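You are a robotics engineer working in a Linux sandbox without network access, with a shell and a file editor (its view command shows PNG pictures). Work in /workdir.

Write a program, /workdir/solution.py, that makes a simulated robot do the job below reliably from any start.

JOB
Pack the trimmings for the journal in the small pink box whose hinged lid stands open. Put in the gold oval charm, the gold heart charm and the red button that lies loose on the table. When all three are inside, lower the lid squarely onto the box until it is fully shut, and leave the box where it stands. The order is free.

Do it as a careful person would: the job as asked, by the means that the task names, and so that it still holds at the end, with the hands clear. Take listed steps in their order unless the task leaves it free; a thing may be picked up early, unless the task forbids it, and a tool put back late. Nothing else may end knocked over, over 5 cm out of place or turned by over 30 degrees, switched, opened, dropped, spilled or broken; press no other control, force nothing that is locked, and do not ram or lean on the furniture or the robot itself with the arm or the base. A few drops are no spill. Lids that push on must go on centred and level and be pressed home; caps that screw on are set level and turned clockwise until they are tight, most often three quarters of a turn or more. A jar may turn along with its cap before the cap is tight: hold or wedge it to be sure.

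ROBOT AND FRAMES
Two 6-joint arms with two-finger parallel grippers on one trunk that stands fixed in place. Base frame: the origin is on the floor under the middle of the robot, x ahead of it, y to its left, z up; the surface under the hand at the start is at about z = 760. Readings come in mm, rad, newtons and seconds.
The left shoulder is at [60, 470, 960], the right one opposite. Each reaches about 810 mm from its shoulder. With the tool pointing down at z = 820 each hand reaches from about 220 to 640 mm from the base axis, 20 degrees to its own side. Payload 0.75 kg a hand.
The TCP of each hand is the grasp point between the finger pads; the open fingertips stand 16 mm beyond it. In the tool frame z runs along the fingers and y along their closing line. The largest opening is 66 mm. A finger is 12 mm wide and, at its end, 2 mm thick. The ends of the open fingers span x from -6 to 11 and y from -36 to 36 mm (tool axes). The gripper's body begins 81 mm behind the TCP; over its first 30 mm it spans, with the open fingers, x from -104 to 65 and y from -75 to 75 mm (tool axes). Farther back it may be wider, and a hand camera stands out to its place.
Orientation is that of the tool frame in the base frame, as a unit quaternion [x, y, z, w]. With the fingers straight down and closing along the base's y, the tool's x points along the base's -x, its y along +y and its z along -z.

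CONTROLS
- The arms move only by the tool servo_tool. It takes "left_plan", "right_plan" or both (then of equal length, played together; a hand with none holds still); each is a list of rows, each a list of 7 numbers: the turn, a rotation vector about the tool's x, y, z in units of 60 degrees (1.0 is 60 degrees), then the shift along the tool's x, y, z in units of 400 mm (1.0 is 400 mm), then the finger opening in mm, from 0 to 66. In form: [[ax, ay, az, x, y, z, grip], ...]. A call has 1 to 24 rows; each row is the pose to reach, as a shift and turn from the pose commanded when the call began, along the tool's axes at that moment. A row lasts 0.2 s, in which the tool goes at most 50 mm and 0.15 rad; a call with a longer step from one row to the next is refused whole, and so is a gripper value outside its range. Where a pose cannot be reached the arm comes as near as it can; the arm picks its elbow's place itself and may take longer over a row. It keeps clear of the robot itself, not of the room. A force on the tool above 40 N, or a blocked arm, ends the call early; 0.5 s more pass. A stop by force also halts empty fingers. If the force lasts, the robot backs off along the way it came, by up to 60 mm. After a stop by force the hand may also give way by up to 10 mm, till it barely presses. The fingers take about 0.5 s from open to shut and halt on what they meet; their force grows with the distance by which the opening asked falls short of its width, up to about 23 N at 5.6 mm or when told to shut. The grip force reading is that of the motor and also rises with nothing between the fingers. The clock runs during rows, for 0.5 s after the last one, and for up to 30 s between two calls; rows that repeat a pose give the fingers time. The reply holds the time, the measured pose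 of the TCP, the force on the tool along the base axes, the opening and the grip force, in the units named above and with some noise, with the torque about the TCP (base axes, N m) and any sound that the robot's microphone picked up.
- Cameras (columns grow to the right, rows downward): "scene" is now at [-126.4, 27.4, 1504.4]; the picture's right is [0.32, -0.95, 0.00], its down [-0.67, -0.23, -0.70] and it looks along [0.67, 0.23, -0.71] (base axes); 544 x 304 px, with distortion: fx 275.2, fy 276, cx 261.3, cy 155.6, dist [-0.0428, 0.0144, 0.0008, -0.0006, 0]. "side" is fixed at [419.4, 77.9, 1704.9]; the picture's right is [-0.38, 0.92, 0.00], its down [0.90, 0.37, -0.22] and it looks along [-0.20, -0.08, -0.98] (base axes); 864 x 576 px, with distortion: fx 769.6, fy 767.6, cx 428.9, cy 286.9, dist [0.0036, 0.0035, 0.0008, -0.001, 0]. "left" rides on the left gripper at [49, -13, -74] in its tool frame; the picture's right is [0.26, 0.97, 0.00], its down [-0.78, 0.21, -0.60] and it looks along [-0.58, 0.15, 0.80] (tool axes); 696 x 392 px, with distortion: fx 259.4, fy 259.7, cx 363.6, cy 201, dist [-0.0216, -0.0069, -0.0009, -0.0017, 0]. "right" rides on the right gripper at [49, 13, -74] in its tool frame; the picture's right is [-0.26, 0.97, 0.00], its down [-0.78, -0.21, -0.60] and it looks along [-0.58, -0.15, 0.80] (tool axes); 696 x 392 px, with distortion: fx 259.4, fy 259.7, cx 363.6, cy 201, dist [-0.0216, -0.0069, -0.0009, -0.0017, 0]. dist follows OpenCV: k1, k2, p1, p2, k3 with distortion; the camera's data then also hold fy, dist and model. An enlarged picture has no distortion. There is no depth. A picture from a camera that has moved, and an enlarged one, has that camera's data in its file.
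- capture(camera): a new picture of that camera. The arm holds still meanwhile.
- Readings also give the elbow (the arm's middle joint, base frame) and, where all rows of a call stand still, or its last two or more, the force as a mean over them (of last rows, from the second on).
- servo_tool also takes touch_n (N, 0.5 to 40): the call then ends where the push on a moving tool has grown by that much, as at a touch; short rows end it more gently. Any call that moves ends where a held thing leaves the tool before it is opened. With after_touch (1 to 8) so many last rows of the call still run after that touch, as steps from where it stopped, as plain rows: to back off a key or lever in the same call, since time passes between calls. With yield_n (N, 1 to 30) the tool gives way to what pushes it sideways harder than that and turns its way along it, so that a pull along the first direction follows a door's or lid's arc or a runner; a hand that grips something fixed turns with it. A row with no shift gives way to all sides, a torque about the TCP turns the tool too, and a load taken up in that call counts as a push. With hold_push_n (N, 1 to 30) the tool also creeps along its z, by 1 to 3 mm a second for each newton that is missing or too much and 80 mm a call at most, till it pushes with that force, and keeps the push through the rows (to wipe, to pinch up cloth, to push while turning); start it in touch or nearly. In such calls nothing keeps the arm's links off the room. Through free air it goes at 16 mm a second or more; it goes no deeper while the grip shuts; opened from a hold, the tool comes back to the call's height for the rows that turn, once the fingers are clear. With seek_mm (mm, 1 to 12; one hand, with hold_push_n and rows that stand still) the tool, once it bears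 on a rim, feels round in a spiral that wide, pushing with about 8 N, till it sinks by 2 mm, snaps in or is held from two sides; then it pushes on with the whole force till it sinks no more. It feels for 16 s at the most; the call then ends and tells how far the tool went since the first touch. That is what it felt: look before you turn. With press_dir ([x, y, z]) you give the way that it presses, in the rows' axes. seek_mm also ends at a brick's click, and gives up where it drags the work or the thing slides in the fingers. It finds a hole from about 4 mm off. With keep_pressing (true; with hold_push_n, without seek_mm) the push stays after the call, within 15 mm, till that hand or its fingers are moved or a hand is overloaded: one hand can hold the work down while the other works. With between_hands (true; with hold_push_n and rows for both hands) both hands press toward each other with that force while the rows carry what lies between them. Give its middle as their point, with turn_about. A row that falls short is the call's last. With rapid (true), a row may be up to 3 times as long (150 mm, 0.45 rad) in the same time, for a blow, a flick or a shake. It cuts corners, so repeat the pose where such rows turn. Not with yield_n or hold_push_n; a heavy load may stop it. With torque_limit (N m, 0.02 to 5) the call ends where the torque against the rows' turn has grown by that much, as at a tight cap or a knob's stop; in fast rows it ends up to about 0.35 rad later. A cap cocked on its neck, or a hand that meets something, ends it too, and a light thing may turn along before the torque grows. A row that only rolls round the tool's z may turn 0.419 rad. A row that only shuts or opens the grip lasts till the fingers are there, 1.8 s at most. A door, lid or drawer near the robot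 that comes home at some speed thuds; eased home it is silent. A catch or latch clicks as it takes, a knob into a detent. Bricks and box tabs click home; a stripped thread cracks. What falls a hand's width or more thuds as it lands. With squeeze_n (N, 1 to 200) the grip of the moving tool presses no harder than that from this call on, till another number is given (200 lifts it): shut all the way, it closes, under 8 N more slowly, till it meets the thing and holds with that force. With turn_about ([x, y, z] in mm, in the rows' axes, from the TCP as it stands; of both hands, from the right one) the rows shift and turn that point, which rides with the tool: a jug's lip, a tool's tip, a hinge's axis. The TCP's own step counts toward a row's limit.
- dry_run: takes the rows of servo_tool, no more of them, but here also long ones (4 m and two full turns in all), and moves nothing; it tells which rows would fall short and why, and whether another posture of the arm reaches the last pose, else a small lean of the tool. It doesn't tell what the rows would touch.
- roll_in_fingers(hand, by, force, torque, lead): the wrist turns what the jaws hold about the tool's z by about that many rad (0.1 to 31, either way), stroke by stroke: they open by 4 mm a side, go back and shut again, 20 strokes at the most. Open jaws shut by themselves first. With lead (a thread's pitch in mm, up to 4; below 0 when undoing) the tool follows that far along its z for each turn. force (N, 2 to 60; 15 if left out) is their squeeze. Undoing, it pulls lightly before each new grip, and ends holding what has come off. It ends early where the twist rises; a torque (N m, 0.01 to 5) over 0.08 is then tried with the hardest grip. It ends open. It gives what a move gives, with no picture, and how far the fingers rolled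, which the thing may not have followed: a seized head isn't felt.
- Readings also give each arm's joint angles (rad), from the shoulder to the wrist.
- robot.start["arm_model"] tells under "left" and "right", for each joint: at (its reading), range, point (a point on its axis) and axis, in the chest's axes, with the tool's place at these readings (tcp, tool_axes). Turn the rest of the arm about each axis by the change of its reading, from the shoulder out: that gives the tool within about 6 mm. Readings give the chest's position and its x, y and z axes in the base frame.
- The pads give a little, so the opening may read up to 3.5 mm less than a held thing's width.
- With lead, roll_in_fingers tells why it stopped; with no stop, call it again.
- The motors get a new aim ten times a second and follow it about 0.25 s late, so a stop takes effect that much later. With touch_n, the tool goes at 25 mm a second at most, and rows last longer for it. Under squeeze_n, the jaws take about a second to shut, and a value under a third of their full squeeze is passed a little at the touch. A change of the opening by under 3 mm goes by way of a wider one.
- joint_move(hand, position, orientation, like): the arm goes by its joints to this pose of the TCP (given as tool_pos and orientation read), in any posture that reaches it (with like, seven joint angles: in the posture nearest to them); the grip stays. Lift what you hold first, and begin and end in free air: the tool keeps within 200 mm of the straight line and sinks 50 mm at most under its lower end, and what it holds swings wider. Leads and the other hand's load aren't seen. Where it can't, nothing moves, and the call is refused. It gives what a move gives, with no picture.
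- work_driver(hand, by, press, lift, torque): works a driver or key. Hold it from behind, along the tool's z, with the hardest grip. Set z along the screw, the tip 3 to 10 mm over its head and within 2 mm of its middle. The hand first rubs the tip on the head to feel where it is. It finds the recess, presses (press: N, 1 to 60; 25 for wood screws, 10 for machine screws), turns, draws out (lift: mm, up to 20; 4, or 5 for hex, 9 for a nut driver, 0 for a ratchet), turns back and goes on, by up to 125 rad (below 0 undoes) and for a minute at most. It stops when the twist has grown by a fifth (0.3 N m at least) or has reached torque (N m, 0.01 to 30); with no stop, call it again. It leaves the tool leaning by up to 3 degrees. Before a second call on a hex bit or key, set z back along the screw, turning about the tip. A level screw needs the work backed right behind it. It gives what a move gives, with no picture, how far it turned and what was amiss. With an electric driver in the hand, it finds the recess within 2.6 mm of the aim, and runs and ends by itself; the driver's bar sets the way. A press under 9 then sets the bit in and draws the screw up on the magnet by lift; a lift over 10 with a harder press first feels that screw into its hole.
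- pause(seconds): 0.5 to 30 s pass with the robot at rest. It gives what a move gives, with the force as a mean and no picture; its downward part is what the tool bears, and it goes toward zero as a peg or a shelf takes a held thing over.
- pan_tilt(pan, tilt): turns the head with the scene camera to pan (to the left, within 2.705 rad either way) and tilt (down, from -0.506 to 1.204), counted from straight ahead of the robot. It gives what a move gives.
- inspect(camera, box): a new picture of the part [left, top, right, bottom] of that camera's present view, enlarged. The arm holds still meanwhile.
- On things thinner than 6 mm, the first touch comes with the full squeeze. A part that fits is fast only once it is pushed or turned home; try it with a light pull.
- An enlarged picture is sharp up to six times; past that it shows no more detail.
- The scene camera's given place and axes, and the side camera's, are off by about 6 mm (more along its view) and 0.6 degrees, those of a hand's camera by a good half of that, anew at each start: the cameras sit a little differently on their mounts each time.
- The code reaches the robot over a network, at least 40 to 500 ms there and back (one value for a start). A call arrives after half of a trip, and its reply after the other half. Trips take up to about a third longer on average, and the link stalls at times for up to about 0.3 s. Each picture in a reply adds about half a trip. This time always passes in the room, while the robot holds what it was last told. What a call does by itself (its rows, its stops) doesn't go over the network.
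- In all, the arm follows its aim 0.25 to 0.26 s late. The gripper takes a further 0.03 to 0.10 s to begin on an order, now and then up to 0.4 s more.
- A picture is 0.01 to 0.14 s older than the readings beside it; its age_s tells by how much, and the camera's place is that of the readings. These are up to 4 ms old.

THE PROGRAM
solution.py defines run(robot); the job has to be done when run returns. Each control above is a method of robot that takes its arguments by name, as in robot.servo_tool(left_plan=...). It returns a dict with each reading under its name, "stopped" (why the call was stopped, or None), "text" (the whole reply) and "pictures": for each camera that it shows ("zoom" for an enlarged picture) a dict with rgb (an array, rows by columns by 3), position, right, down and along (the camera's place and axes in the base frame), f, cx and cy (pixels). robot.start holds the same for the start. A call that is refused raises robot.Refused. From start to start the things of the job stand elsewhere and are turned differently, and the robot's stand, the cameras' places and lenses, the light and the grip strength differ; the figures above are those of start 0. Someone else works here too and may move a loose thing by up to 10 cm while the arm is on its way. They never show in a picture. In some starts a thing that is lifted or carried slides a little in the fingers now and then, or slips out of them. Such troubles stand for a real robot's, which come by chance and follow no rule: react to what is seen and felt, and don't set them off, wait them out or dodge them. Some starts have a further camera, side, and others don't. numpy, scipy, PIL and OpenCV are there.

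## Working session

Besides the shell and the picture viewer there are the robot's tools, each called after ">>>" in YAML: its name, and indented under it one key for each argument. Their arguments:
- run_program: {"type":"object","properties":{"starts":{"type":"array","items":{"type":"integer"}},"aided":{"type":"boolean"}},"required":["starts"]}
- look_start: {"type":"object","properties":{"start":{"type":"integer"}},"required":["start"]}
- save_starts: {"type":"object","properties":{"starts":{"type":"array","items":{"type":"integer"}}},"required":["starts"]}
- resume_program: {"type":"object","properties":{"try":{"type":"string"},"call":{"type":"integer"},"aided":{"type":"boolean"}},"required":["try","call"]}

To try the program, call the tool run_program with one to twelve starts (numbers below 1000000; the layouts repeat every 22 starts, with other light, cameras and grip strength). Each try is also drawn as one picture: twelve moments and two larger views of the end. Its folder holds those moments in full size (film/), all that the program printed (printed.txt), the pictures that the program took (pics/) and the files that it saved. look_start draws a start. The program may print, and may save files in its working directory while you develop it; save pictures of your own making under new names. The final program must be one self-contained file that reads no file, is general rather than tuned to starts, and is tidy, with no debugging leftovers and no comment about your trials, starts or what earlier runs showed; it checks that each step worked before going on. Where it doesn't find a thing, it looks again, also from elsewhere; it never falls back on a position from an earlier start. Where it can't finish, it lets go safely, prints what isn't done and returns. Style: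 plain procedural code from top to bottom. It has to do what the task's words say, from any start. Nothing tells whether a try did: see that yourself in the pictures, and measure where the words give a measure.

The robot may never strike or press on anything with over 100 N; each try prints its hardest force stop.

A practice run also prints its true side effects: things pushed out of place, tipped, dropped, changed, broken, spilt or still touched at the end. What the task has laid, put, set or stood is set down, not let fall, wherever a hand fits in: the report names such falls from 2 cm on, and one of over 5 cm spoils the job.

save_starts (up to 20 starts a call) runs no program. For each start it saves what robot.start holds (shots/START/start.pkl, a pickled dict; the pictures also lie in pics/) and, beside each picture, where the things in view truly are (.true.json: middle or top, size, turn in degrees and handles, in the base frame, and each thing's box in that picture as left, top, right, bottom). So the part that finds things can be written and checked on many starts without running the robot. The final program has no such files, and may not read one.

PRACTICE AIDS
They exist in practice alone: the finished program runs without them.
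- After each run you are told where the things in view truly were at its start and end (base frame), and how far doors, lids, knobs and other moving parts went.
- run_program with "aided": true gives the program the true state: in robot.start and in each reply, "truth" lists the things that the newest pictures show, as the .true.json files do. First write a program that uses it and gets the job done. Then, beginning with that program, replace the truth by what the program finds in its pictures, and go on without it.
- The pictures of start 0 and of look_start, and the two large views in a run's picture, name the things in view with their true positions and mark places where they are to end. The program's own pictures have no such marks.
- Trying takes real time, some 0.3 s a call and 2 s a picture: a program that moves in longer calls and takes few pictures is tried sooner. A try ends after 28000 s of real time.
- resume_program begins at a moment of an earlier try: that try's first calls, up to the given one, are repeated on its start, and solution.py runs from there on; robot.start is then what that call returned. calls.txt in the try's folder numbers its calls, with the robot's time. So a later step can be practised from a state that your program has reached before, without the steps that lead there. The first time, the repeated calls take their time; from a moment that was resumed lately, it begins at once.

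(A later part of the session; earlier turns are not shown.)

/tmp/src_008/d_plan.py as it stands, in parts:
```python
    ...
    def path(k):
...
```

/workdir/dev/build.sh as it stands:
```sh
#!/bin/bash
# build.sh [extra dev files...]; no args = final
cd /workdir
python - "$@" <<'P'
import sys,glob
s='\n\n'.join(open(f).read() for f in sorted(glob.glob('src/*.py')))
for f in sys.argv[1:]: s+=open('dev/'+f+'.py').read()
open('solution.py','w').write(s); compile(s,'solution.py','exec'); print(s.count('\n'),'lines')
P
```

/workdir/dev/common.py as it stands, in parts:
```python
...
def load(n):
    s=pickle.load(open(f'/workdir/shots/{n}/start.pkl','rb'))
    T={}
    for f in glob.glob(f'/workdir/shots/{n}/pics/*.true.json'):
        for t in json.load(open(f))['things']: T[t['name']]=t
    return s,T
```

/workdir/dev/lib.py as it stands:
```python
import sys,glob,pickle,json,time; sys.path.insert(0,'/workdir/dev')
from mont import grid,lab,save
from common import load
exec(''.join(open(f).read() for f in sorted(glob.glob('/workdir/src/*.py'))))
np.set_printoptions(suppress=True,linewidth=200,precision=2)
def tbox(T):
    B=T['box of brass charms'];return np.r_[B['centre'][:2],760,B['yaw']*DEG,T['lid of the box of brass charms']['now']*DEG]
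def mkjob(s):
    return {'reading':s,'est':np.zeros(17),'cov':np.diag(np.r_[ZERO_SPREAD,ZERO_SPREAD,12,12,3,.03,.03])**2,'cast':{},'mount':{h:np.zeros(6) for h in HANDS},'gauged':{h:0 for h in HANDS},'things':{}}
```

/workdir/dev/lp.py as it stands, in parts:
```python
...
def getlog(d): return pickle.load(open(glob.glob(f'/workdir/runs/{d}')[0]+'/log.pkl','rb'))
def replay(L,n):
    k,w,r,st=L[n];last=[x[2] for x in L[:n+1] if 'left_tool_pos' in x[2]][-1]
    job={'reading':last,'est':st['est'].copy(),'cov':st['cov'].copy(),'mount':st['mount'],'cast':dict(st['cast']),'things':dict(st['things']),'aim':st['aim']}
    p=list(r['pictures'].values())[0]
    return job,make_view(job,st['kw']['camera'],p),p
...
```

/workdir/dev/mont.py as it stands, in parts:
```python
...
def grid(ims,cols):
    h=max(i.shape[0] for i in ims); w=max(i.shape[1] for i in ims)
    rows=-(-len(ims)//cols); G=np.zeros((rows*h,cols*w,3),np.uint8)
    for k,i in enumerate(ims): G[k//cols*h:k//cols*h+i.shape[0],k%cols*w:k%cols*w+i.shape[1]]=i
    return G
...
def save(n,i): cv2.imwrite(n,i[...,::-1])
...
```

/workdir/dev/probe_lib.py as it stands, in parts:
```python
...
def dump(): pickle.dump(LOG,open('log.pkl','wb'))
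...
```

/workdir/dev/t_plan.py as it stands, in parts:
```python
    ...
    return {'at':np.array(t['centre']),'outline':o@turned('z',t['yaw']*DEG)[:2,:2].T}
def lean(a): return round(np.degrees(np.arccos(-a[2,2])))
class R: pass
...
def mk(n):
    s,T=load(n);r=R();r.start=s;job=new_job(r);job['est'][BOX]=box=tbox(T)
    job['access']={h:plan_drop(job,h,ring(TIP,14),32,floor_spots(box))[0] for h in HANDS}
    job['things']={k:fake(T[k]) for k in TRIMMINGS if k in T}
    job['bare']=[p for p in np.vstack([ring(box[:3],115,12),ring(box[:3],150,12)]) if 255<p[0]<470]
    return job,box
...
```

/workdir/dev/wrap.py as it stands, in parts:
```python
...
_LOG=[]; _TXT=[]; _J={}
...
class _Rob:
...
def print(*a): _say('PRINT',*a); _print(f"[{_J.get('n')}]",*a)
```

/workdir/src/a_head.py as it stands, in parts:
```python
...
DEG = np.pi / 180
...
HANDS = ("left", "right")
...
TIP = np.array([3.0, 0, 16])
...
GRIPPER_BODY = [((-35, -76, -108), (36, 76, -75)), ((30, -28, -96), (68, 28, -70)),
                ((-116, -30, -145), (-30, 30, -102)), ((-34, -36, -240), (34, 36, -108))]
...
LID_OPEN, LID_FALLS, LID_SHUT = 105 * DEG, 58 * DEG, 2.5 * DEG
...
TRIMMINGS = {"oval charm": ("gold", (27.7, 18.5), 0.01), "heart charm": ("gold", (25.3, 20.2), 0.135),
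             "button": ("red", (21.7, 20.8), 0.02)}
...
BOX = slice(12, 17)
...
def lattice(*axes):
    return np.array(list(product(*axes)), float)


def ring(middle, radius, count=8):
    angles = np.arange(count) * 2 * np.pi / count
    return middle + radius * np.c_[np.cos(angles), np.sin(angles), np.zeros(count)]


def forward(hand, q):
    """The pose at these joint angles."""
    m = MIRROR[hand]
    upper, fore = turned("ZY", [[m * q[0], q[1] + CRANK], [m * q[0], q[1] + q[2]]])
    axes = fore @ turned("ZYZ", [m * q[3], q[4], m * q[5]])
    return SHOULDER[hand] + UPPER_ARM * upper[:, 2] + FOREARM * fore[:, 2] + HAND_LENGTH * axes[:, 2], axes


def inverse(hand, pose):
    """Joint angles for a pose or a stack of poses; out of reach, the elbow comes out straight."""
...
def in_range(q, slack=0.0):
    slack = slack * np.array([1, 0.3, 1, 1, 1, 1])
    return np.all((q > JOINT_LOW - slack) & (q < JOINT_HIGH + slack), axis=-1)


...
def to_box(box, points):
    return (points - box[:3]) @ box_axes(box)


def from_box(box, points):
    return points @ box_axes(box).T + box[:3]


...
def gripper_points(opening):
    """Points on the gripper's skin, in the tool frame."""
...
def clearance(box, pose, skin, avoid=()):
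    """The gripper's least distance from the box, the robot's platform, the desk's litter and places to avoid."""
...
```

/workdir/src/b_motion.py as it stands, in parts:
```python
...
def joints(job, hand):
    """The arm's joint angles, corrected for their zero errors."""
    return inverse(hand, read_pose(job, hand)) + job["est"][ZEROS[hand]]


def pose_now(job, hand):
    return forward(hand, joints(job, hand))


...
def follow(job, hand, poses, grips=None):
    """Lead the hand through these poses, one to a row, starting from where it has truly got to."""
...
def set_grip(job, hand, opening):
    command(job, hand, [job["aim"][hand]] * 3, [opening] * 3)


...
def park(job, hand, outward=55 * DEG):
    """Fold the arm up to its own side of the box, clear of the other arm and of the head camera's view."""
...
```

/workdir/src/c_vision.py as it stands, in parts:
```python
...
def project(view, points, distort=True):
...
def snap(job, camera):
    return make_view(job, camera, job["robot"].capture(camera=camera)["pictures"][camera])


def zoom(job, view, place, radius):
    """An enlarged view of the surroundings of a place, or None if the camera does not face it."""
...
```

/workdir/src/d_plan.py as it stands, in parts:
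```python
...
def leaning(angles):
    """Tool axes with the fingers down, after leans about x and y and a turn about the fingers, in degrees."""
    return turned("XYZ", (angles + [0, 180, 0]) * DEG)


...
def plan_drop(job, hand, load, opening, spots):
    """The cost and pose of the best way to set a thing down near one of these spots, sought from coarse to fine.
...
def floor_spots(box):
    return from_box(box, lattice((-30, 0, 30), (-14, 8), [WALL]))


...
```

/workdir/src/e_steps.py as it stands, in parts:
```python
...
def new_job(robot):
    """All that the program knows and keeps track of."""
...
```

```bash
cd /workdir && sed -i 's/np.arccos(-a\[2,2\])/np.arccos(np.clip(-a[2,2],-1,1))/' dev/wrap.py dev/t_plan.py && cat runs/013_start24/printed.txt | cut -c1-300; grep -v 'nudge' runs/013_start24/trace.txt | cut -c1-220 | sed -n 1,110p
```

```text
[68] Setback: the heart charm is not where it was seen
[106] Setback: there is no room to get at the heart charm
[110] Setback: there is no room to get at the heart charm
[149] Setback: there is no room to get at the heart charm
[151] Setback: there is no room to get at the heart charm
[155] Setback: there is no room to get at the heart charm
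[157] Setback: there is no room to get at the heart charm
[159] Setback: there is no room to get at the heart charm
[164] Setback: there is no room to get at the heart charm
[168] Not done: the heart charm is not in the box, the lid is not shut
[1] find_box>overviews>park l 16 tip(box) [-25.4 462.9 264.8] err [ 3.9 -2.1 -0. ] dq [-6.6 10.2 -9.  18.1 -5.1 -6.1] F [14.1, -1.5, 4.1] g 66.0 clr 223 lid 105.0
[2] find_box>overviews>park r 18 tip(box) [ -29.3 -477.5  262.6] err [ 0.1 -2.5 -2.2] dq [-23.8   5.4   2.7  17.9  -1.7 -23.3] F [13.0, 1.7, 4.7] g 66.0 clr 219 lid 105.0
[5]    search_box 0.97 [392.5 -27.  761.6 272.7 103.3] 1.8s
[5]    seen scene butt [306.7  -0. ] [21.6 21. ] m0.2; oval [470.5 213.1] [28.6 17.2] m0.4; hear [ 474.7 -109.9] [24.5 18.6] m3.1;
[5]    plan_drop left 3.6 27 [23.7  2.3 12.5] 1.9s
[5]    plan_drop right 3.9 23 [-21.    7.6  11.5] 1.8s
[5]    plan_pick left 3.0 0 45.0 {'sliding': True} litter 0
[5]    plan_pick left 0.7 0 36.0 {} litter 0
[5]    plan_pick right inf 56 37.0 {'sliding': True} litter 0
[5]    plan_pick right inf 20 37.0 {} litter 0
[6] pick_up>locate>bring_in>go_to_see>travel l 15 tip(box) [-29.   13.4 165.6] err [0.6 2.4 0.9] dq [ -3.3 -14.4  23.7   0.5 -15.6  -4.5] F [-17.0, 21.4, -3.9] g 66.0 clr 56 lid 105.0
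[9] pick_up>locate>bring_in>go_to_see>travel l 27 tip(box) [-81.5   6.8 150.6] err [-1.6  2.6 -0.2] dq [-0.6 -1.   0.4 -2.3 13.9 -4.3] F [15.1, -17.0, -1.6] g 66.0 clr 48 lid 105.0
[12] pick_up>locate>bring_in>go_to_see>travel l 28 tip(box) [-57.8 -16.1 164.2] err [-0.4 -0.1 -0.7] dq [-0.6  0.7  1.8  6.8 -2.1 -6.3] F [12.5, -14.9, -1.2] g 66.0 clr 83 lid 105.0
[15] pick_up>locate>bring_in>go_to_see>travel l 13 tip(box) [-29.1 -93.5 152.2] err [0.2 1.3 2.2] dq [ 1.  -7.2  7.  -6.2 -0.1  1.7] F [-4.9, 21.2, -2.9] g 66.0 clr 85 lid 105.0
[16] pick_up>locate>bring_in>go_to_see>travel>glide l 1 tip(box) [-25.4 -87.5 142.3] err [ 0.5 -2.1  2.3] dq [ 0.6 -2.4 -2.  -3.  -6.1  0.8] F [-4.6, 11.6, 2.2] g 66.0 clr 81 lid 105.0
[17]    gauge {'loose': True} True share 0.91 [389.8 -28.  760.3 273.3 103.9] [-0.1  0.1 -0.  -3.6 -1.3 -1.3]
[17]    gauge {'loose': False} True share 0.86 [402.5 -27.1 759.1 274.  100.7] [ 0.2  0.2 -0.7 -6.2 -1.7  0.5]
[17]    gauge {'loose': False} True share 0.95 [392.1 -24.7 761.6 272.6 101.8] [-0.1 -0.7  1.  -4.7 -1.6 -1.2]
[17]    gauge {'loose': False} False share 0.96 [392.1 -24.7 761.6 272.6 101.8] [-0.1 -0.7  1.  -4.7 -1.6 -1.2]
[17]    seen left
[17]    seen left butt [310.5   4.6] [24.1 21.6] m2.0;
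[17]    seen left
[17]    seen left butt [311.6  -5.1] [22.2 21.7] m0.6;
[18] pick_up>locate>go_to_see>travel l 13 tip(box) [-229.7   91.5  170.1] err [ 0.9 -3.1  5.1] dq [ 0.1 -5.1 -8.7  9.9  0.3 -1.3] F [8.5, -5.7, -4.3] g 66.0 clr 141 lid 105.0
[19]    gauge {} True share 0.88 [386.6 -23.9 760.2 273.7 103.3] [-0.2 -0.7  1.  -3.6 -1.1 -0.7]
[19]    seen left oval [460.7 220.4] [28.5 18.7] m0.1;
[19]    plan_pick left 0.6 0 38.0 {} litter 0
[20] pick_up>travel l 8 tip(box) [-238.7   89.2  147.9] err [-0.3 -0.4 -2.1] dq [-0.8  3.9  1.   4.2 -2.  -8.1] F [20.8, -13.1, 0.5] g 38.1 clr 146 lid 105.0
[21] pick_up>travel>glide l 6 tip(box) [-239.4   89.7   74.2] err [0.2 0.4 4.2] dq [ -2.  -13.6   8.2   2.7  -5.1   2.6] F [3.3, -3.6, 5.9] g 38.1 clr 104 lid 105.0
[22]    gauge {} None share None [386.6 -23.9 760.2 273.7 103.3] [-0.2 -0.7  1.  -3.6 -1.1 -0.7]
[22]    seen left oval [457.6 219.2] [28.1 18.5] m0.1;
[23] pick_up>glide l 6 tip(box) [-236.9   86.    25.5] err [-0.4 -1.1 -2.5] dq [ 2.7  8.7 -6.3 -0.8  3.4  5.1] F [-1.0, 1.0, 4.7] g 38.1 clr 84 lid 105.0
[24]    gauge {} None share None [386.6 -23.9 760.2 273.7 103.3] [-0.2 -0.7  1.  -3.6 -1.1 -0.7]
[24]    seen left oval [457.1 218.1] [28.4 18.4] m0.2;
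[25] pick_up>pinch_up>glide l 3 tip(box) [-236.3   87.     7.2] err [ 1.1 -0.7 -0.8] dq [ 0.8  6.6 -9.5 -2.3  5.6  4. ] F [6.0, -3.2, 3.9] g 38.1 clr 65 lid 105.0
[26]    gauge {} None share None [386.6 -23.9 760.2 273.7 103.3] [-0.2 -0.7  1.  -3.6 -1.1 -0.7]
[26]    seen left oval [456.8 217.6] [28.7 18.2] m0.3;
[27] pick_up>pinch_up>glide l 1 tip(box) [-236.8   85.5    3.3] err [-0.1  0.3  0.3] dq [-1.3 -3.   4.8  2.2 -4.6  2.1] F [5.5, -3.8, 4.8] g 38.1 clr 62 lid 105.0
[28] pick_up>pinch_up>touch_down l (array([-0. , -0. , -1.5]),) tip(box) [-236.6   85.6    3. ] F [4.5, -2.7, 3.7] g 38.1 0.1
[29] pick_up>pinch_up>touch_down l (array([-0. , -0. , -1.5]),) tip(box) [-236.5   85.6    2.3] F [1.3, -0.3, 7.9] g 38.1 0.3
[30] pick_up>pinch_up>touch_down l (array([-0. , -0. , -1.5]),) tip(box) [-236.4   85.7    2.2] F [0.1, -0.1, 11.3] g 38.2 0.9
[31] pick_up>pinch_up>touch_down l (array([0. , 0. , 3.4]),) tip(box) [-236.4   85.7    2.2] F [-1.5, 0.6, 7.8] g 38.2 0.9
[32] pick_up>pinch_up>touch_down l (array([0. , 0. , 2.3]),) tip(box) [-236.5   85.6    2.3] F [5.6, -3.6, 4.2] g 38.1 0.0
[33]    gauge {} None share None [386.6 -23.9 760.2 273.7 103.3] [-0.2 -0.7  1.  -3.6 -1.1 -0.7]
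[33]    seen left oval [457.  217.9] [28.1 17.8] m0.2;
[34] pick_up>pinch_up l (0,) tip(box) [-237.2   84.7    2.4] F [3.0, -0.5, 4.5] g 16.7 32.4
[35] pick_up>pinch_up>rise>glide l 2 tip(box) [-236.4   84.7   16.7] err [-0.  -0.9 -1.3] dq [ 0.   1.3  2.9  4.2 -8.2  1.4] F [1.1, 0.4, -9.8] g 16.7 clr 75 lid 105.0
[35]    plan_drop left 2.6 30 [27.2 11.2 10.8] 0.9s
[35]    plan_carry 19 0.2s
[36] put_down l 6 tip(box) [-159.9   56.6   21.6] err [0.  1.4 1.2] dq [-4.2 -6.3  7.2  6.5 -4.  -5.2] F [-11.9, 12.3, 3.7] g 16.7 clr 31 lid 105.0
[37] put_down l 6 tip(box) [-79.5  27.6  52.1] err [-0.5 -1.   3.6] dq [ 3.1 -9.3  5.9 -5.7 -5.3  6. ] F [-9.4, 13.5, 3.9] g 16.7 clr 19 lid 105.0
[38] put_down l 6 tip(box) [-2.9  1.4 50.2] err [ 1.4  0.4 -0.2] dq [ 0.5  4.3 -8.5 -9.8 10.7  9.3] F [-9.5, 16.3, 3.9] g 16.7 clr 33 lid 105.0
[39] put_down l 1 tip(box) [11.5 -2.9 51.8] err [ 1.9 -1.   1.1] dq [-1.3  1.8 -5.4 -4.  -1.1  0.6] F [-7.8, 16.6, 4.7] g 16.7 clr 32 lid 105.0
[40]    gauge {} True share 0.89 [384.6 -26.7 759.  273.9 105.3] [-0.2 -0.1  0.5 -3.  -0.8 -0.8]
[40]    seen left
[41] put_down>glide l 3 tip(box) [15.8  1.2 34.7] err [-0.6  1.3 -0.1] dq [ -2.2  -2.    1.3  13.7   5.  -13. ] F [-9.7, 17.6, 5.0] g 16.7 clr 26 lid 105.0
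[42] put_down>glide l 3 tip(box) [24.6  6.5 21.8] err [-0.6 -1.6  1. ] dq [  4.9  -0.8   1.  -18.3  -4.3  20.2] F [-11.2, 18.5, 5.1] g 16.7 clr 18 lid 105.0
[43] put_down>glide l 2 tip(box) [26.8 12.3 12.3] err [1.5 0.1 0.6] dq [-0.3  1.8 -5.5 -8.3  5.5  4.2] F [-12.8, 19.7, 4.9] g 16.7 clr 15 lid 105.0
[44] put_down l (26,) tip(box) [27.6 13.1 13.3] F [-6.2, 9.9, 5.4] g 25.7 0.0
[45] put_down>rise>glide l 5 tip(box) [ 3.6 -8.1 67.6] err [ 1.8  0.1 -2.4] dq [-1.5  7.5 -4.7 -7.2 -0.7  2.9] F [11.4, -19.7, -6.8] g 25.7 clr 38 lid 105.0
[46] put_down l (66,) tip(box) [ 2.7 -8.  67.4] F [11.5, -18.8, -5.9] g 65.6 0.1
[47]    gauge {} True share 0.84 [386.2 -26.7 759.7 274.1 106.1] [-0.2 -0.   0.3 -2.9 -0.9 -0.5]
[47]    seen left oval [401.2 -50.3] [28.1 16.7] m0.7;
[48] get_clear>rise>glide l 7 tip(box) [-30.9 -42.7 151. ] err [ 0.2 -0.6  1. ] dq [  1.9  -3.5   6.3 -11.1 -11.5   2.4] F [9.5, -17.3, -3.7] g 65.6 clr 101 lid 105.0
[48]    plan_pick left 119.7 40 40.0 {'sliding': True} litter 0
[48]    plan_pick left inf 20 42.0 {} litter 0
[48]    plan_pick right 4.4 24 41.0 {'sliding': True} litter 0
[48]    plan_pick right 13.6 20 40.0 {} litter 0
[49] pick_up>locate>bring_in>park>rise>glide l 2 tip(box) [-39.2 -51.6 170.8] err [-1.  -0.   0.8] dq [ 3.5 -2.6  1.9 -7.1  0.9  9.1] F [9.7, -18.2, -1.4] g 65.6 clr 115 lid 105.0
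[51] pick_up>locate>bring_in>park l 19 tip(box) [-497.4  -25.4  265.7] err [ 0.7 -2.3  0.6] dq [-19.7   3.   -4.1  35.7   2.5 -34.3] F [12.8, -0.7, 2.9] g 65.6 clr 221 lid 105.0
[52] pick_up>locate>bring_in>go_to_see>travel r 16 tip(box) [ 19.7   1.6 167.1] err [ 2.4 -0.5  2.1] dq [ -5.8   3.6 -13.6   3.7   8.5  19.2] F [-15.3, -20.6, -4.9] g 66.0 clr 55 lid 105.0
[54] pick_up>locate>bring_in>go_to_see>travel r 16 tip(box) [ 78.7   1.1 150.8] err [-0.3 -0.4 -0. ] dq [-2.4  0.7 -0.8  5.4  3.8  2.8] F [13.6, 13.7, -0.2] g 66.0 clr 55 lid 105.0
[57] pick_up>locate>bring_in>go_to_see>travel r 30 tip(box) [ 25.1 -16.4 165.8] err [-1.4  0.   0.6] dq [-0.2 -6.6  9.5  7.  -8.9 -6.8] F [11.0, 15.4, 0.1] g 66.0 clr 83 lid 105.0
[59] pick_up>locate>bring_in>go_to_see>travel r 11 tip(box) [ 33.4  63.4 166. ] err [-1.3  1.3  2.3] dq [ 0.7 -4.9  2.5  6.9 -1.5  7.4] F [-18.5, -15.5, -4.0] g 66.0 clr 37 lid 105.0
[60]    gauge {'loose': True} True share 0.98 [380.6 -30.4 759.9 274.8 103.9] [-0.1  0.2  0.   0.2 -1.   0.2]
[60]    gauge {'loose': False} True share 1.0 [378.8 -30.7 759.4 273.1 104.5] [-0.1  0.3 -0.2  0.4 -0.5  2.1]
[60]    gauge {'loose': False} True share 0.99 [375.7 -31.6 759.6 274.1 104.1] [-0.2  0.2 -0.1  0.7 -0.2  1.1]
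[60]    gauge {'loose': False} True share 1.0 [376.4 -32.  759.8 273.5 104.7] [-0.2  0.2 -0.   0.6 -0.2  1.5]
[60]    seen right oval [391.4 -56.8] [27.1 17.5] m0.3; hear [ 458.3 -114.2] [25.1 20.2] m1.2;
[60]    seen right oval [390.1 -57.9] [27.7 18. ] m0.1; butt [291.2  -8.6] [21.2 20.3] m0.2;
[60]    seen right oval [391.4 -56.9] [27.2 17.4] m0.3;
[60]    seen right oval [391.4 -58.6] [29.2 18.5] m1.4;
[61] pick_up>locate>go_to_see>travel r 18 tip(box) [ 86.6  78.6 164.1] err [-0.2  0.5 -0.9] dq [-1.7  4.3 -4.7  6.4  3.5  0.6] F [-20.2, -15.6, -5.5] g 66.0 clr 37 lid 105.0
[62]    gauge {} True share 0.98 [375.6 -31.9 759.8 273.6 104.8] [-0.2  0.1  0.1  0.8 -0.3  1.3]
[62]    seen right hear [ 458.4 -114.8] [25.5 20.1] m0.0;
[62]    plan_pick right 14.8 20 41.0 {} litter 0
[62]    plan_slide 6.7 24 [ -0. -50.   0.] 2.9s
[64] pick_up>travel r 19 tip(box) [152.7  83.5 148.2] err [-0.3  0.1 -1.8] dq [-1.9  2.9  3.   7.  -2.2 -6.8] F [18.0, 10.3, -1.6] g 42.0 clr 94 lid 105.0
[65] pick_up>travel>glide r 6 tip(box) [117.3  78.5  72.2] err [-1.4  0.8  0.4] dq [ 0.8 -4.   7.9  8.4 -5.4 -1.1] F [0.1, -0.7, 5.0] g 42.0 clr 55 lid 105.0
[66]    gauge {} True share 0.96 [375.1 -31.8 759.7 273.7 104.7] [-0.2  0.1  0.   0.9 -0.2  1.3]
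[66]    seen right hear [ 456.  -115.3] [25.8 20.4] m0.1;
[67] pick_up>glide r 6 tip(box) [102.5  73.5  27.8] err [-1.5 -2.  -2. ] dq [-1.1  4.3 -2.6 -7.1 11.4  8. ] F [-10.7, -8.4, 4.6] g 42.0 clr 41 lid 105.0
[68]    gauge {} True share 0.97 [374.7 -31.9 759.8 273.9 104.3] [-0.2  0.1  0.   0.9 -0.2  1.3]
[68]    seen right hear [452.3 -38.7] [26.2 19.6] m0.4;
[68] PRINT Setback: the heart charm is not where it was seen
[69] get_clear>rise>glide r 9 tip(box) [153.2  79.4 148.2] err [-1.5  2.4 -1.8] dq [ 2.3  1.9  5.7 10.5 -6.2 -5.4] F [-0.3, 1.8, -8.8] g 42.0 clr 93 lid 105.0
[69]    plan_pick left 119.4 40 44.0 {'sliding': True} litter 0
[69]    plan_pick left inf 20 45.0 {} litter 0
[69]    plan_pick right 4.9 32 43.0 {'sliding': True} litter 0
[69]    plan_pick right 18.0 20 43.0 {} litter 0
[70] pick_up>locate>go_to_see>travel r 14 tip(box) [ 90.4  77.5 169.1] err [ 0.4 -2.5  4.1] dq [-2.4 -3.  -8.5 -4.1 15.7  3.4] F [-18.5, -17.0, -5.1] g 66.0 clr 41 lid 105.0
[71]    gauge {} True share 1.0 [374.7 -32.2 759.6 273.6 105. ] [-0.2  0.   0.1  0.9 -0.2  1.3]
[71]    seen right
[72] pick_up>locate>scan>park r 15 tip(box) [438.5 -77.5 264.9] err [ 0.3 -1.4 -0.4] dq [-11.5   4.7  -2.8   7.8   3.2 -13.2] F [12.9, 1.0, 5.1] g 66.0 clr 220 lid 105.0
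[74]    seen scene butt [307.4  -0.1] [22.4 21.3] m0.2;
[76]    seen scene
[78]    seen scene
[80]    seen scene butt [307.4   0. ] [21.7 20.9] m1.8;
[82]    seen scene butt [307.6  -0.1] [21.7 21.3] m0.9;
[84]    seen scene butt [307.3  -0. ] [22.3 21.3] m0.1;
```

```bash
cd /workdir && grep -v 'nudge' runs/013_start24/trace.txt | cut -c1-200 | sed -n 110,140p; cd dev; python lp.py '013_start24' 3 0.8 17 62 66 68 71 104 106
```

```text
[84]    seen scene butt [307.3  -0. ] [22.3 21.3] m0.1;
[86]    seen scene
[88]    seen side butt [295.8 -10.7] [21.5 20.9] m0.1; oval [394.9 -60.5] [27.6 17.6] m0.2;
[90]    seen side
[92]    seen side
[94]    seen side
[96]    seen side butt [295.8 -10.6] [21.5 20.7] m0.2;
[98]    seen side
[100]    seen side oval [394.8 -60.5] [27.6 17.5] m0.3;
[101] pick_up>locate>scan>go_to_see>travel r 17 tip(box) [  0.3   3.5 166.3] err [ 1.8 -1.4  1.3] dq [  0.   -2.9   0.8 -10.9  -0.1   5.2] F [-14.5, -21.8, -4.0] g 66.0 clr 60 lid 105.0
[102]    seen right oval [390.2 -56.1] [27.2 17.2] m0.4;
[103] pick_up>locate>scan>go_to_see>travel r 16 tip(box) [ 45.5  82.8 165.2] err [ 0.7 -0.2  0.7] dq [-3.9  4.3 -9.4  7.2  9.2 -9.5] F [17.2, 15.7, 0.5] g 66.0 clr 42 lid 105.0
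[104]    seen right hear [453.7 -38.4] [25.6 20.4] m0.3; oval [390.6 -58.4] [26.2 17.6] m0.5; butt [290.   -8.9] [23.5 22. ] m1.9;
[104]    plan_pick left 97.8 24 42.0 {'sliding': True} litter 0
[104]    plan_pick left 99.8 15 42.0 {} litter 0
[104]    plan_pick right 90.0 40 43.0 {'sliding': True} litter 0
[104]    plan_pick right 94.7 0 43.0 {} litter 0
[105] pick_up>locate>go_to_see>travel r 5 tip(box) [ 56.4  74.4 163.3] err [-0.2 -0.2 -1.3] dq [ 0.6 -0.3  4.5 -1.6 -4.1  2.8] F [18.9, 16.8, 1.1] g 66.0 clr 44 lid 105.0
[106]    gauge {} True share 1.0 [375.4 -32.2 759.8 273.7 104.8] [-0.2  0.1  0.1  0.9 -0.2  1.4]
[106]    seen right hear [453.6 -38.3] [25.7 20.1] m0.1; oval [390.6 -58.4] [27.4 19.3] m0.1; butt [290.8  -8.4] [21.  16.8] m3.8;
[106]    plan_pick right 94.7 5 41.0 {} litter 0
[106]    plan_slide 129.6 40 [ 42.5 -73.6   0. ] 1.2s
[106] PRINT Setback: there is no room to get at the heart charm
[106]    plan_pick left 97.8 24 41.0 {'sliding': True} litter 0
[106]    plan_pick left 101.5 15 42.0 {} litter 0
[106]    plan_pick right 90.0 40 42.0 {'sliding': True} litter 0
[106]    plan_pick right 95.4 5 41.0 {} litter 0
[109] pick_up>locate>go_to_see>travel r 39 tip(box) [ 64.9  68.3 167.4] err [-0.8  0.4  2.4] dq [-0.4 -1.4 -5.4  5.   7.  -1. ] F [-18.1, -18.1, -4.5] g 66.0 clr 42 lid 105.0
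[110]    gauge {} True share 1.0 [376.1 -31.8 759.9 273.4 104.7] [-0.2  0.   0.1  0.8 -0.2  1.5]
[110]    seen right hear [453.7 -37.4] [25.7 20.9] m0.1; oval [389.8 -57.3] [28.7 18.7] m0.2; butt [290.8  -6.5] [20.8 19. ] m0.6;
[110]    plan_pick right 95.6 5 42.0 {} litter 0
```

View /workdir/dev/m.png

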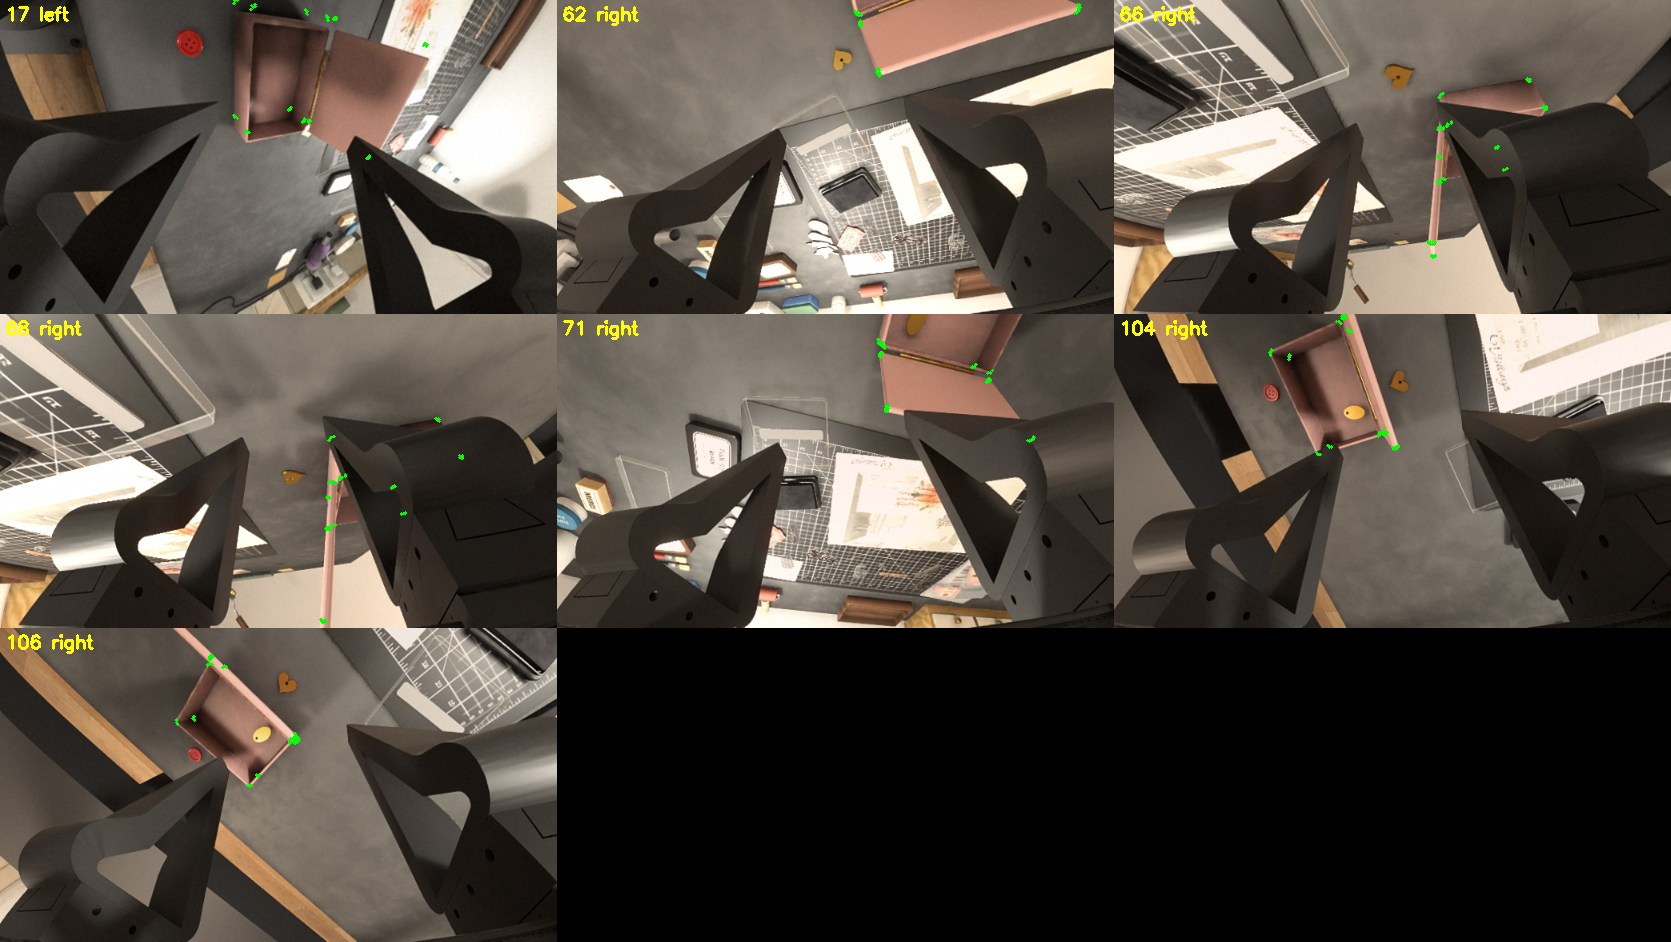

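```bash
cd /workdir/dev && cat > t_cov.py <<'E'
from t_plan import *
opts=lattice(range(-48,49,8),range(-48,49,8),range(0,360,15));AX=leaning(opts);AX=AX[-AX[:,2,2]>np.cos(50*DEG)]
skin=gripper_points(4)
def best(job,box,p):
    b=-9
    for h in HANDS:
        at=p-AX@TIP
        ok=np.nonzero(in_range(inverse(h,(at,AX))))[0]
        for k in ok: b=max(b,clearance(box,(at[k],AX[k]),skin))
    return b
for n in map(int,sys.argv[2:]):
    s,T=load(n);box=tbox(T);box[4]=float(sys.argv[1])*DEG
    print(n,np.int32(box*[1,1,1,57.3,57.3]),' | '.join(' '.join('%2.0f'%best(None,box,from_box(box,np.array([x,y,3.]))) for x in (-40,0,40)) for y in (62,80,100)),flush=True)
E
nproc; seq 0 21 | xargs -P 4 -n 3 python t_cov.py 105 | sort -n; ls ../runs/013_start24/film
```

```text
2
0 [414  -7 760  68 105]  8  8  8 | 15 13 13 |  8 16 19
1 [356  90 760 -66 105]  8  8  4 | 13 13  9 | 20 19 18
2 [375 -36 760 -87 105]  3 -1  3 |  8  1  9 |  9 -0 11
3 [378  55 760  23 105]  2  4  5 |  5 13 15 | 15 19 20
4 [446  85 760  60 105]  7  6  3 | 13 13  9 | 18 18 18
5 [398   5 760  85 105]  5  5  6 |  5  9 12 |  4  3  6
6 [460   5 760  81 105]  5  5  6 | 14 14 15 | 20 20 20
7 [349  73 760 -23 105]  7  7  8 | 15 13 13 | 20 19 19
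8 [ 398   84  760 -115  105] -1 -1  5 |  4 -1 11 |  6  1 14
9 [449 -10 760  64 105]  8  8  8 | 14 13 13 | 20 20 20
10 [454  22 760 100 105]  6  5  5 | 15 14 14 | 20 20 20
11 [345 -72 760  77 105] -1 -1 -0 | -1 -1  2 | -2 -2  3
12 [366  72 760  16 105]  2  5  5 |  7 15 15 | 20 20 20
13 [363  -2 760 154 105]  5  3  1 | 14  5  4 | 19 17 11
14 [363  23 760  15 105]  2  5  5 |  7 10 15 | 20 20 20
15 [369 106 760 -96 105]  4 -1 -0 | 13  4  4 | 15  4  5
16 [400  65 760 -78 105]  5 -1 -1 | 11  4 -1 | 17  5 -0
17 [ 452 -600  760 -155  105]  8  8  8 | 12 12 15 | 14 19 19
18 [419  29 760 -82 105]  4 -1 -1 |  9  0  1 | 12  1  2
19 [383 -11 760 -22 105]  7  7  8 | 15 13 13 | 20 19 19
20 [360  30 760  26 105]  1  3  5 |  4  5 14 |  9 17 19
21 [454  82 760 104 105]  7  5  5 | 15 15 15 | 20 20 20
00_0s.png
01_24s.png
02_45s.png
03_67s.png
04_93s.png
05_114s.png
06_149s.png
07_150s.png
08_163s.png
09_212s.png
10_253s.png
11_323s.png
```

```bash
cd /workdir/dev && for a in 88 78; do echo 2 5 8 11 15 16 18 | xargs -P 2 -n 4 python t_cov.py $a | sort -n; done; cat > /tmp/t.py <<'E'
import sys;sys.path.insert(0,'/workdir/dev')
from t_plan import *
for n in range(22):
    s,T=load(n);box=tbox(T)
    o=''
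    if n in (2,5,8,11,15,16,18):
        job,box=mk(n);o=str([round(v) if v<999 else 999 for v in job['access'].values()]);job['est'][BOX][4]=78*DEG
        o+=str([round(min(999,plan_drop(job,h,ring(TIP,14),32,floor_spots(box))[0])) for h in HANDS])
    print(n,*[np.int32(to_box(box,np.array(T[k]['centre']))[:2]) for k in TRIMMINGS if k in T],o)
E
python /tmp/t.py
```

```text
2 [375 -36 760 -87  88]  5 -0  9 | 12 -1 15 | 15  7 20
5 [398   5 760  85  88] 13 13 13 | 12 12 14 | 10  8 12
8 [ 398   84  760 -115   88]  1 -0 11 |  4  0 13 | 10  4 19
11 [345 -72 760  77  88] -1 -2  4 | -1 -0  6 |  1  0  9
15 [369 106 760 -96  88] 12  7  1 | 16 10  9 | 26 19 12
16 [400  65 760 -78  88] 11  4 -1 | 17  6  1 | 23 18  6
18 [419  29 760 -82  88]  7  0 -0 | 12  0  3 | 18  3  7
2 [375 -36 760 -87  78]  6  2  9 | 16  2 17 | 19 11 27
5 [398   5 760  85  78] 13 13 13 | 15 18 21 | 16 13 18
8 [ 398   84  760 -115   78]  3  2 11 |  7  2 18 | 10 14 29
11 [345 -72 760  77  78] -1 -0  5 | -1  2 12 |  1  4  9
15 [369 106 760 -96  78] 13 11  4 | 21 17 13 | 35 25 18
16 [400  65 760 -78  78] 13  9 -1 | 25 12  8 | 30 26 13
18 [419  29 760 -82  78]  8  1 -0 | 17  1  3 | 19 13  5
0 [164 110] [-156 -114] [-137  -44] 
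1 [-25 110] [234 -67] [158 -64] 
2 [-236   88] [86 75] [-31 -82] [4, 4][8, 8]
3 [143  44] [  50 -155] [ -9 -91] 
4 [139  13] [-271 -118] [-285  -26] 
5 [148 -93] [-140  -86] [-169  -51] [4, 4][43, 11]
6 [141   7] [-186  -51] [-235  -42] 
7 [135  -6] [ 142 -113] [ 113 -178] 
8 [-64 -93] [240  63] [106  29] [4, 4][6, 62]
9 [109 133] [-167  -22] [-142   59] 
10 [193 -10] [-53 109] [-100  206] 
11 [292 -96] [ -26 -132] [ -70 -131] [7, 4][64, 6]
12 [-3 94] [ -64 -222] [ -15 -209] 
13 [   0 -260] [-109  149] [-158   98] 
14 [10 91] [ -20 -194] [ -4 -77] 
15 [-62  98] [168  83] [282 102] [4, 4][8, 10]
16 [-80 102] [268 -60] [ 131 -110] [4, 4][6, 6]
17 [-194   17] [ 43 171] [ 68 109] 
18 [-149   92] [121 -42] [ 133 -113] [4, 4][8, 6]
19 [-76 112] [ 115 -176] [ 86 -72] 
20 [179 105] [ -80 -178] [-120 -139] 
21 [53 89] [-192  104] [-134  227] 
```

View /workdir/runs/013_start24/film/07_150s.png

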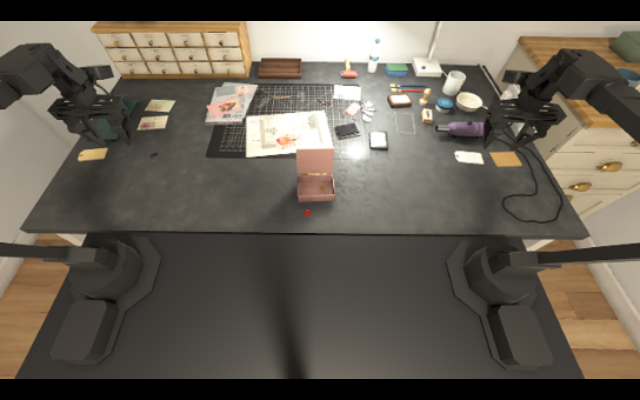

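```bash
cd /workdir && ls runs/003_start0/pics | grep png | tr '\n' ' '; echo; ls runs/004_start2/pics | grep png | tr '\n' ' '; cat dev/res.py dev/x.py
```

```text
000_left.png 000_right.png 000_scene.png 000_side.png 001_zoom.png 002_zoom.png 007_right.png 010_right.png 012_right.png 028_right.png 029_zoom.png 032_right.png 034_right.png 035_zoom.png 
000_left.png 000_right.png 000_scene.png 000_side.png 003_zoom.png 004_zoom.png 007_left.png 009_left.png 011_left.png 013_left.png 016_left.png 018_left.png 022_left.png 025_left.png 029_left.png 031_left.png 034_left.png 036_left.png 038_left.png 042_left.png 045_left.png 050_right.png 052_right.png 055_right.png 057_right.png 059_right.png 062_right.png 065_right.png 069_right.png 072_right.png 075_right.png 077_right.png 079_right.png 082_right.png 085_right.png 089_right.png 102_zoom.png 103_zoom.png 109_zoom.png 110_zoom.png 118_left.png 121_zoom.png 122_zoom.png 

def _restore(robot,run_name,n):
    L=_pk.load(open(f'/workdir/runs/{run_name}/log.pkl','rb'))
    rob=_Rob(robot); rob.start=L[0][2]
    _J['T']={t['name']:t for t in robot.start.get('truth') or []}
    _LOG.append(('start','',L[0][2],{}))
    job=new_job(rob); st=L[n+1][3]
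    job.update({k:st[k] for k in ('est','cov','mount','aim','cast','things')})
    job['reading']=[x[2] for x in L[:n+1] if 'left_tool_pos' in x[2]][-1]
    if 'more' in st:
        job.update(st['more']); job['way']=L[n][3]['more']['way']
    else:
        for h in HANDS:
            q=joints(job,h); d=inverse(h,job['aim'][h])+job['est'][ZEROS[h]]-q-friction_lead(q,np.zeros(6))
            job['way'][h]=np.sign(d); job['grip'][h]=round(job['reading'][h+'_grip_width'])
        job['access']={h:plan_drop(dict(job,things={}),h,ring(TIP,14),32,floor_spots(job['est'][BOX]))[0] for h in HANDS}
    return job
def _truth(tag):
    _print(tag,[(n[:4],t['centre'],t.get('yaw'),t.get('tilt'),t.get('now')) for n,t in _J['T'].items() if n in TRIMMINGS or 'box of' in n])
def run(robot):
    try: _test(_restore(robot,*_FROM))
    except Setback as e: print('SETBACK',e)
    finally:
        _pk.dump(_LOG,open('log.pkl','wb')); open('trace.txt','w').write('\n'.join(_TXT)+'\n')
_FROM=('008_start14',32)
def _test(job):
    h='left';name='oval charm'
    axes=pose_now(job,h)[1]
    thing=job['things'][name]
    rise(job,h,20)
    thing=sight(job,h,name)
    set_grip(job,h,5)
    top=grasp_pose(job,thing,axes)[0]+THICK*UP
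    for z in (8,3): glide(job,h,backed((top,axes),z),8)
    touch_down(job,h); snap(job,h); _truth('down')
    d=box_axes(job['est'][BOX])[:,1]
    p=pose_now(job,h)[0]
    for k in range(1,4):
        follow(job,h,[(p+d*(20*(k-1)+5*j)-3*UP,axes) for j in range(1,5)]); _truth('drag'); print(job['reading'][h+'_force'])
    snap(job,h)
    rise(job,h,60); _truth('up')
```

```bash
cd /workdir && cat > dev/gp.py <<'E'

def run(robot):
    _J['T']={}
    _LOG.append(('start','',robot.start,{}))
    job=new_job(_Rob(robot));h='left'
    try:
        job['est'][BOX]=[414,-7,760,68*DEG,LID_OPEN]
        park(job,'right')
        for q,g in (([0.7,0.1,1.5,0,0.31,0],66),([0.7,0.1,1.5,0,0.31,0],4),([0.7,0.1,1.5,0,0.31,1.57],4),([0.7,0.1,1.5,0,0.31,2.9],4)):
            q0=joints(job,h);q=np.array(q)
            follow(job,h,[forward(h,q0+(q-q0)*t) for t in np.linspace(0,1,16)[1:]],g)
            set_grip(job,h,g)
            p=pose_now(job,h);c=p[0]-70*p[1][:,2]
            for cam in ('scene','side'):
                zoom(job,snap(job,cam),c,190)
    finally:
        _pk.dump(_LOG,open('log.pkl','wb')); open('trace.txt','w').write('\n'.join(_TXT)+'\n')
E
dev/build.sh wrap gp
```

```text
1477 lines
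```

>>> run_program:
  starts: [0]
  aided: true

```text
start 0: the program ran to its end; ended at 28 s after 25 calls; force stops 0; side effects: none; picture: runs/014_start0/film.png
truly, at the start (base frame, mm): oval charm middle [373.0, 187.0, 761.0], turned -171.0 degrees; box of brass charms middle [414.0, -7.0, 778.0], turned 68.0 degrees; heart charm middle [461.0, -195.0, 761.0], turned 48.0 degrees; button middle [404.0, -151.0, 762.0], turned 116.0 degrees; lid of the box of brass charms middle [359.0, 16.0, 842.0], turned to 105.0 degrees (shut 0.0, open 105.0); square acrylic block middle [552.0, -172.0, 770.0], turned -77.0 degrees; long lettering stamp middle [552.0, -172.0, 764.0], turned 103.0 degrees; ink pad lid middle [614.0, -278.0, 766.0], turned -4.0 degrees; pink ledger card middle [616.0, 33.0, 763.0], turned -82.0 degrees; black ink pad middle [659.0, -159.0, 771.0], turned -74.0 degrees; scrap paper sheet middle [656.0, 72.0, 763.0], its own corners [[522.0, 219.0, 763.0], [565.0, -104.0, 763.0], [789.0, -74.0, 763.0], [746.0, 249.0, 763.0]], 100% lying open; small monogram stamp middle [728.0, -199.0, 764.0], turned -106.0 degrees; grey pear stamp middle [740.0, -245.0, 765.0], turned -90.0 degrees
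truly, at the end (base frame, mm): oval charm middle [373.0, 187.0, 761.0], turned -171.0 degrees; box of brass charms middle [414.0, -7.0, 778.0], turned 68.0 degrees; heart charm middle [461.0, -195.0, 761.0], turned 48.0 degrees; button middle [404.0, -151.0, 762.0], turned 116.0 degrees; lid of the box of brass charms middle [359.0, 16.0, 842.0], turned to 105.0 degrees (shut 0.0, open 105.0); white tag middle [540.0, -610.0, 760.0], turned -96.0 degrees; heat tool switch middle [660.0, -621.0, 820.0], slid to 0.0 (shut 0.0, open 12.0); pink ledger card middle [616.0, 33.0, 763.0], turned -82.0 degrees; heat tool cord middle [462.0, -796.0, 765.0]; kraft backing card middle [535.0, -750.0, 760.0], turned -86.0 degrees; heat tool middle [660.0, -608.0, 788.0], turned -90.0 degrees; ink pad lid middle [614.0, -278.0, 766.0], turned -4.0 degrees; scrap paper sheet middle [656.0, 72.0, 763.0], its own corners [[522.0, 219.0, 763.0], [565.0, -104.0, 763.0], [789.0, -74.0, 763.0], [746.0, 249.0, 763.0]], 100% lying open
truly, parts that move: lid of the box of brass charms turns from 0 (shut) to 105 (open) degrees: 105 at the start, 105 to 105 on the way, 105 at the end; heat tool switch slides from 0 (shut) to 12 (open) mm: 0 at the start, 0 to 0 on the way, 0 at the end
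```

```bash
cd /workdir/dev && cat > /tmp/t.py <<'E'
import sys;sys.path.insert(0,'/workdir/dev')
from lp import *
L=getlog('014_start0');ims=[]
for n in range(1,len(L)):
    if L[n][0]!='inspect': continue
    job,v,p=replay(L,n);at,ax=pose_now(job,'left')
    im=np.uint8(255*(p['rgb']/255.)**0.5);sc=480/im.shape[1];im=cv2.resize(im,None,fx=sc,fy=sc)
    for lo,hi in GRIPPER_BODY[:3]:
        c=lattice(*zip(lo,hi));px=project(v,c@ax.T+at)*sc
        for i in range(8):
            for j in (1,2,4): cv2.line(im,tuple(np.int32(px[i])),tuple(np.int32(px[i^j])),(0,255,0),1)
    o=np.zeros((360,480,3),np.uint8);o[:im.shape[0]]=im[:360];ims.append(o)
save('/workdir/dev/m.png',grid(ims,4))
E
python /tmp/t.py
```

```text
(no output)
```

View /workdir/dev/m.png

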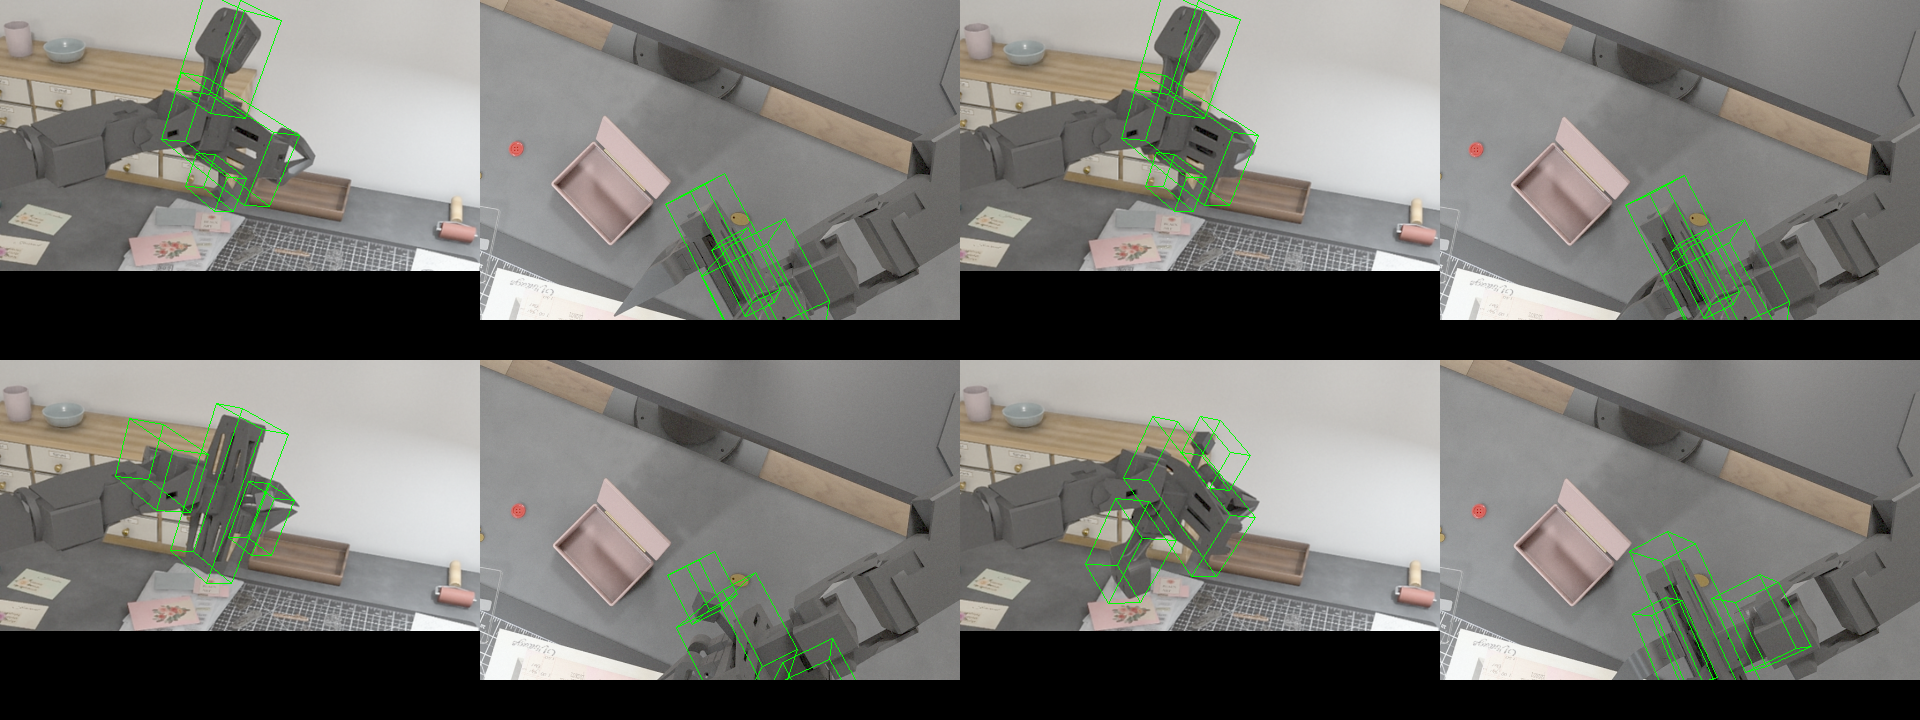

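```bash
cd /workdir && cat > dev/gp.py <<'E'

def run(robot):
    _J['T']={}
    _LOG.append(('start','',robot.start,{}))
    job=new_job(_Rob(robot));h='left'
    try:
        job['est'][BOX]=[414,-7,760,68*DEG,LID_OPEN]
        park(job,'right')
        for q,g in (([1.0,0.3,1.0,0,0.31,2.9],66),([1.0,0.3,1.0,0,0.31,2.9],30),([1.0,0.3,1.0,0,0.31,2.9],4),([1.0,0.3,1.0,0,0.31,1.57],4)):
            q0=joints(job,h);q=np.array(q)
            follow(job,h,[forward(h,q0+(q-q0)*t) for t in np.linspace(0,1,16)[1:]],g)
            set_grip(job,h,g)
            p=pose_now(job,h);c=p[0]-70*p[1][:,2]
            for cam in ('side',):
                zoom(job,snap(job,cam),c,170)
    finally:
        _pk.dump(_LOG,open('log.pkl','wb')); open('trace.txt','w').write('\n'.join(_TXT)+'\n')
E
dev/build.sh wrap gp
```

```text
1477 lines
```

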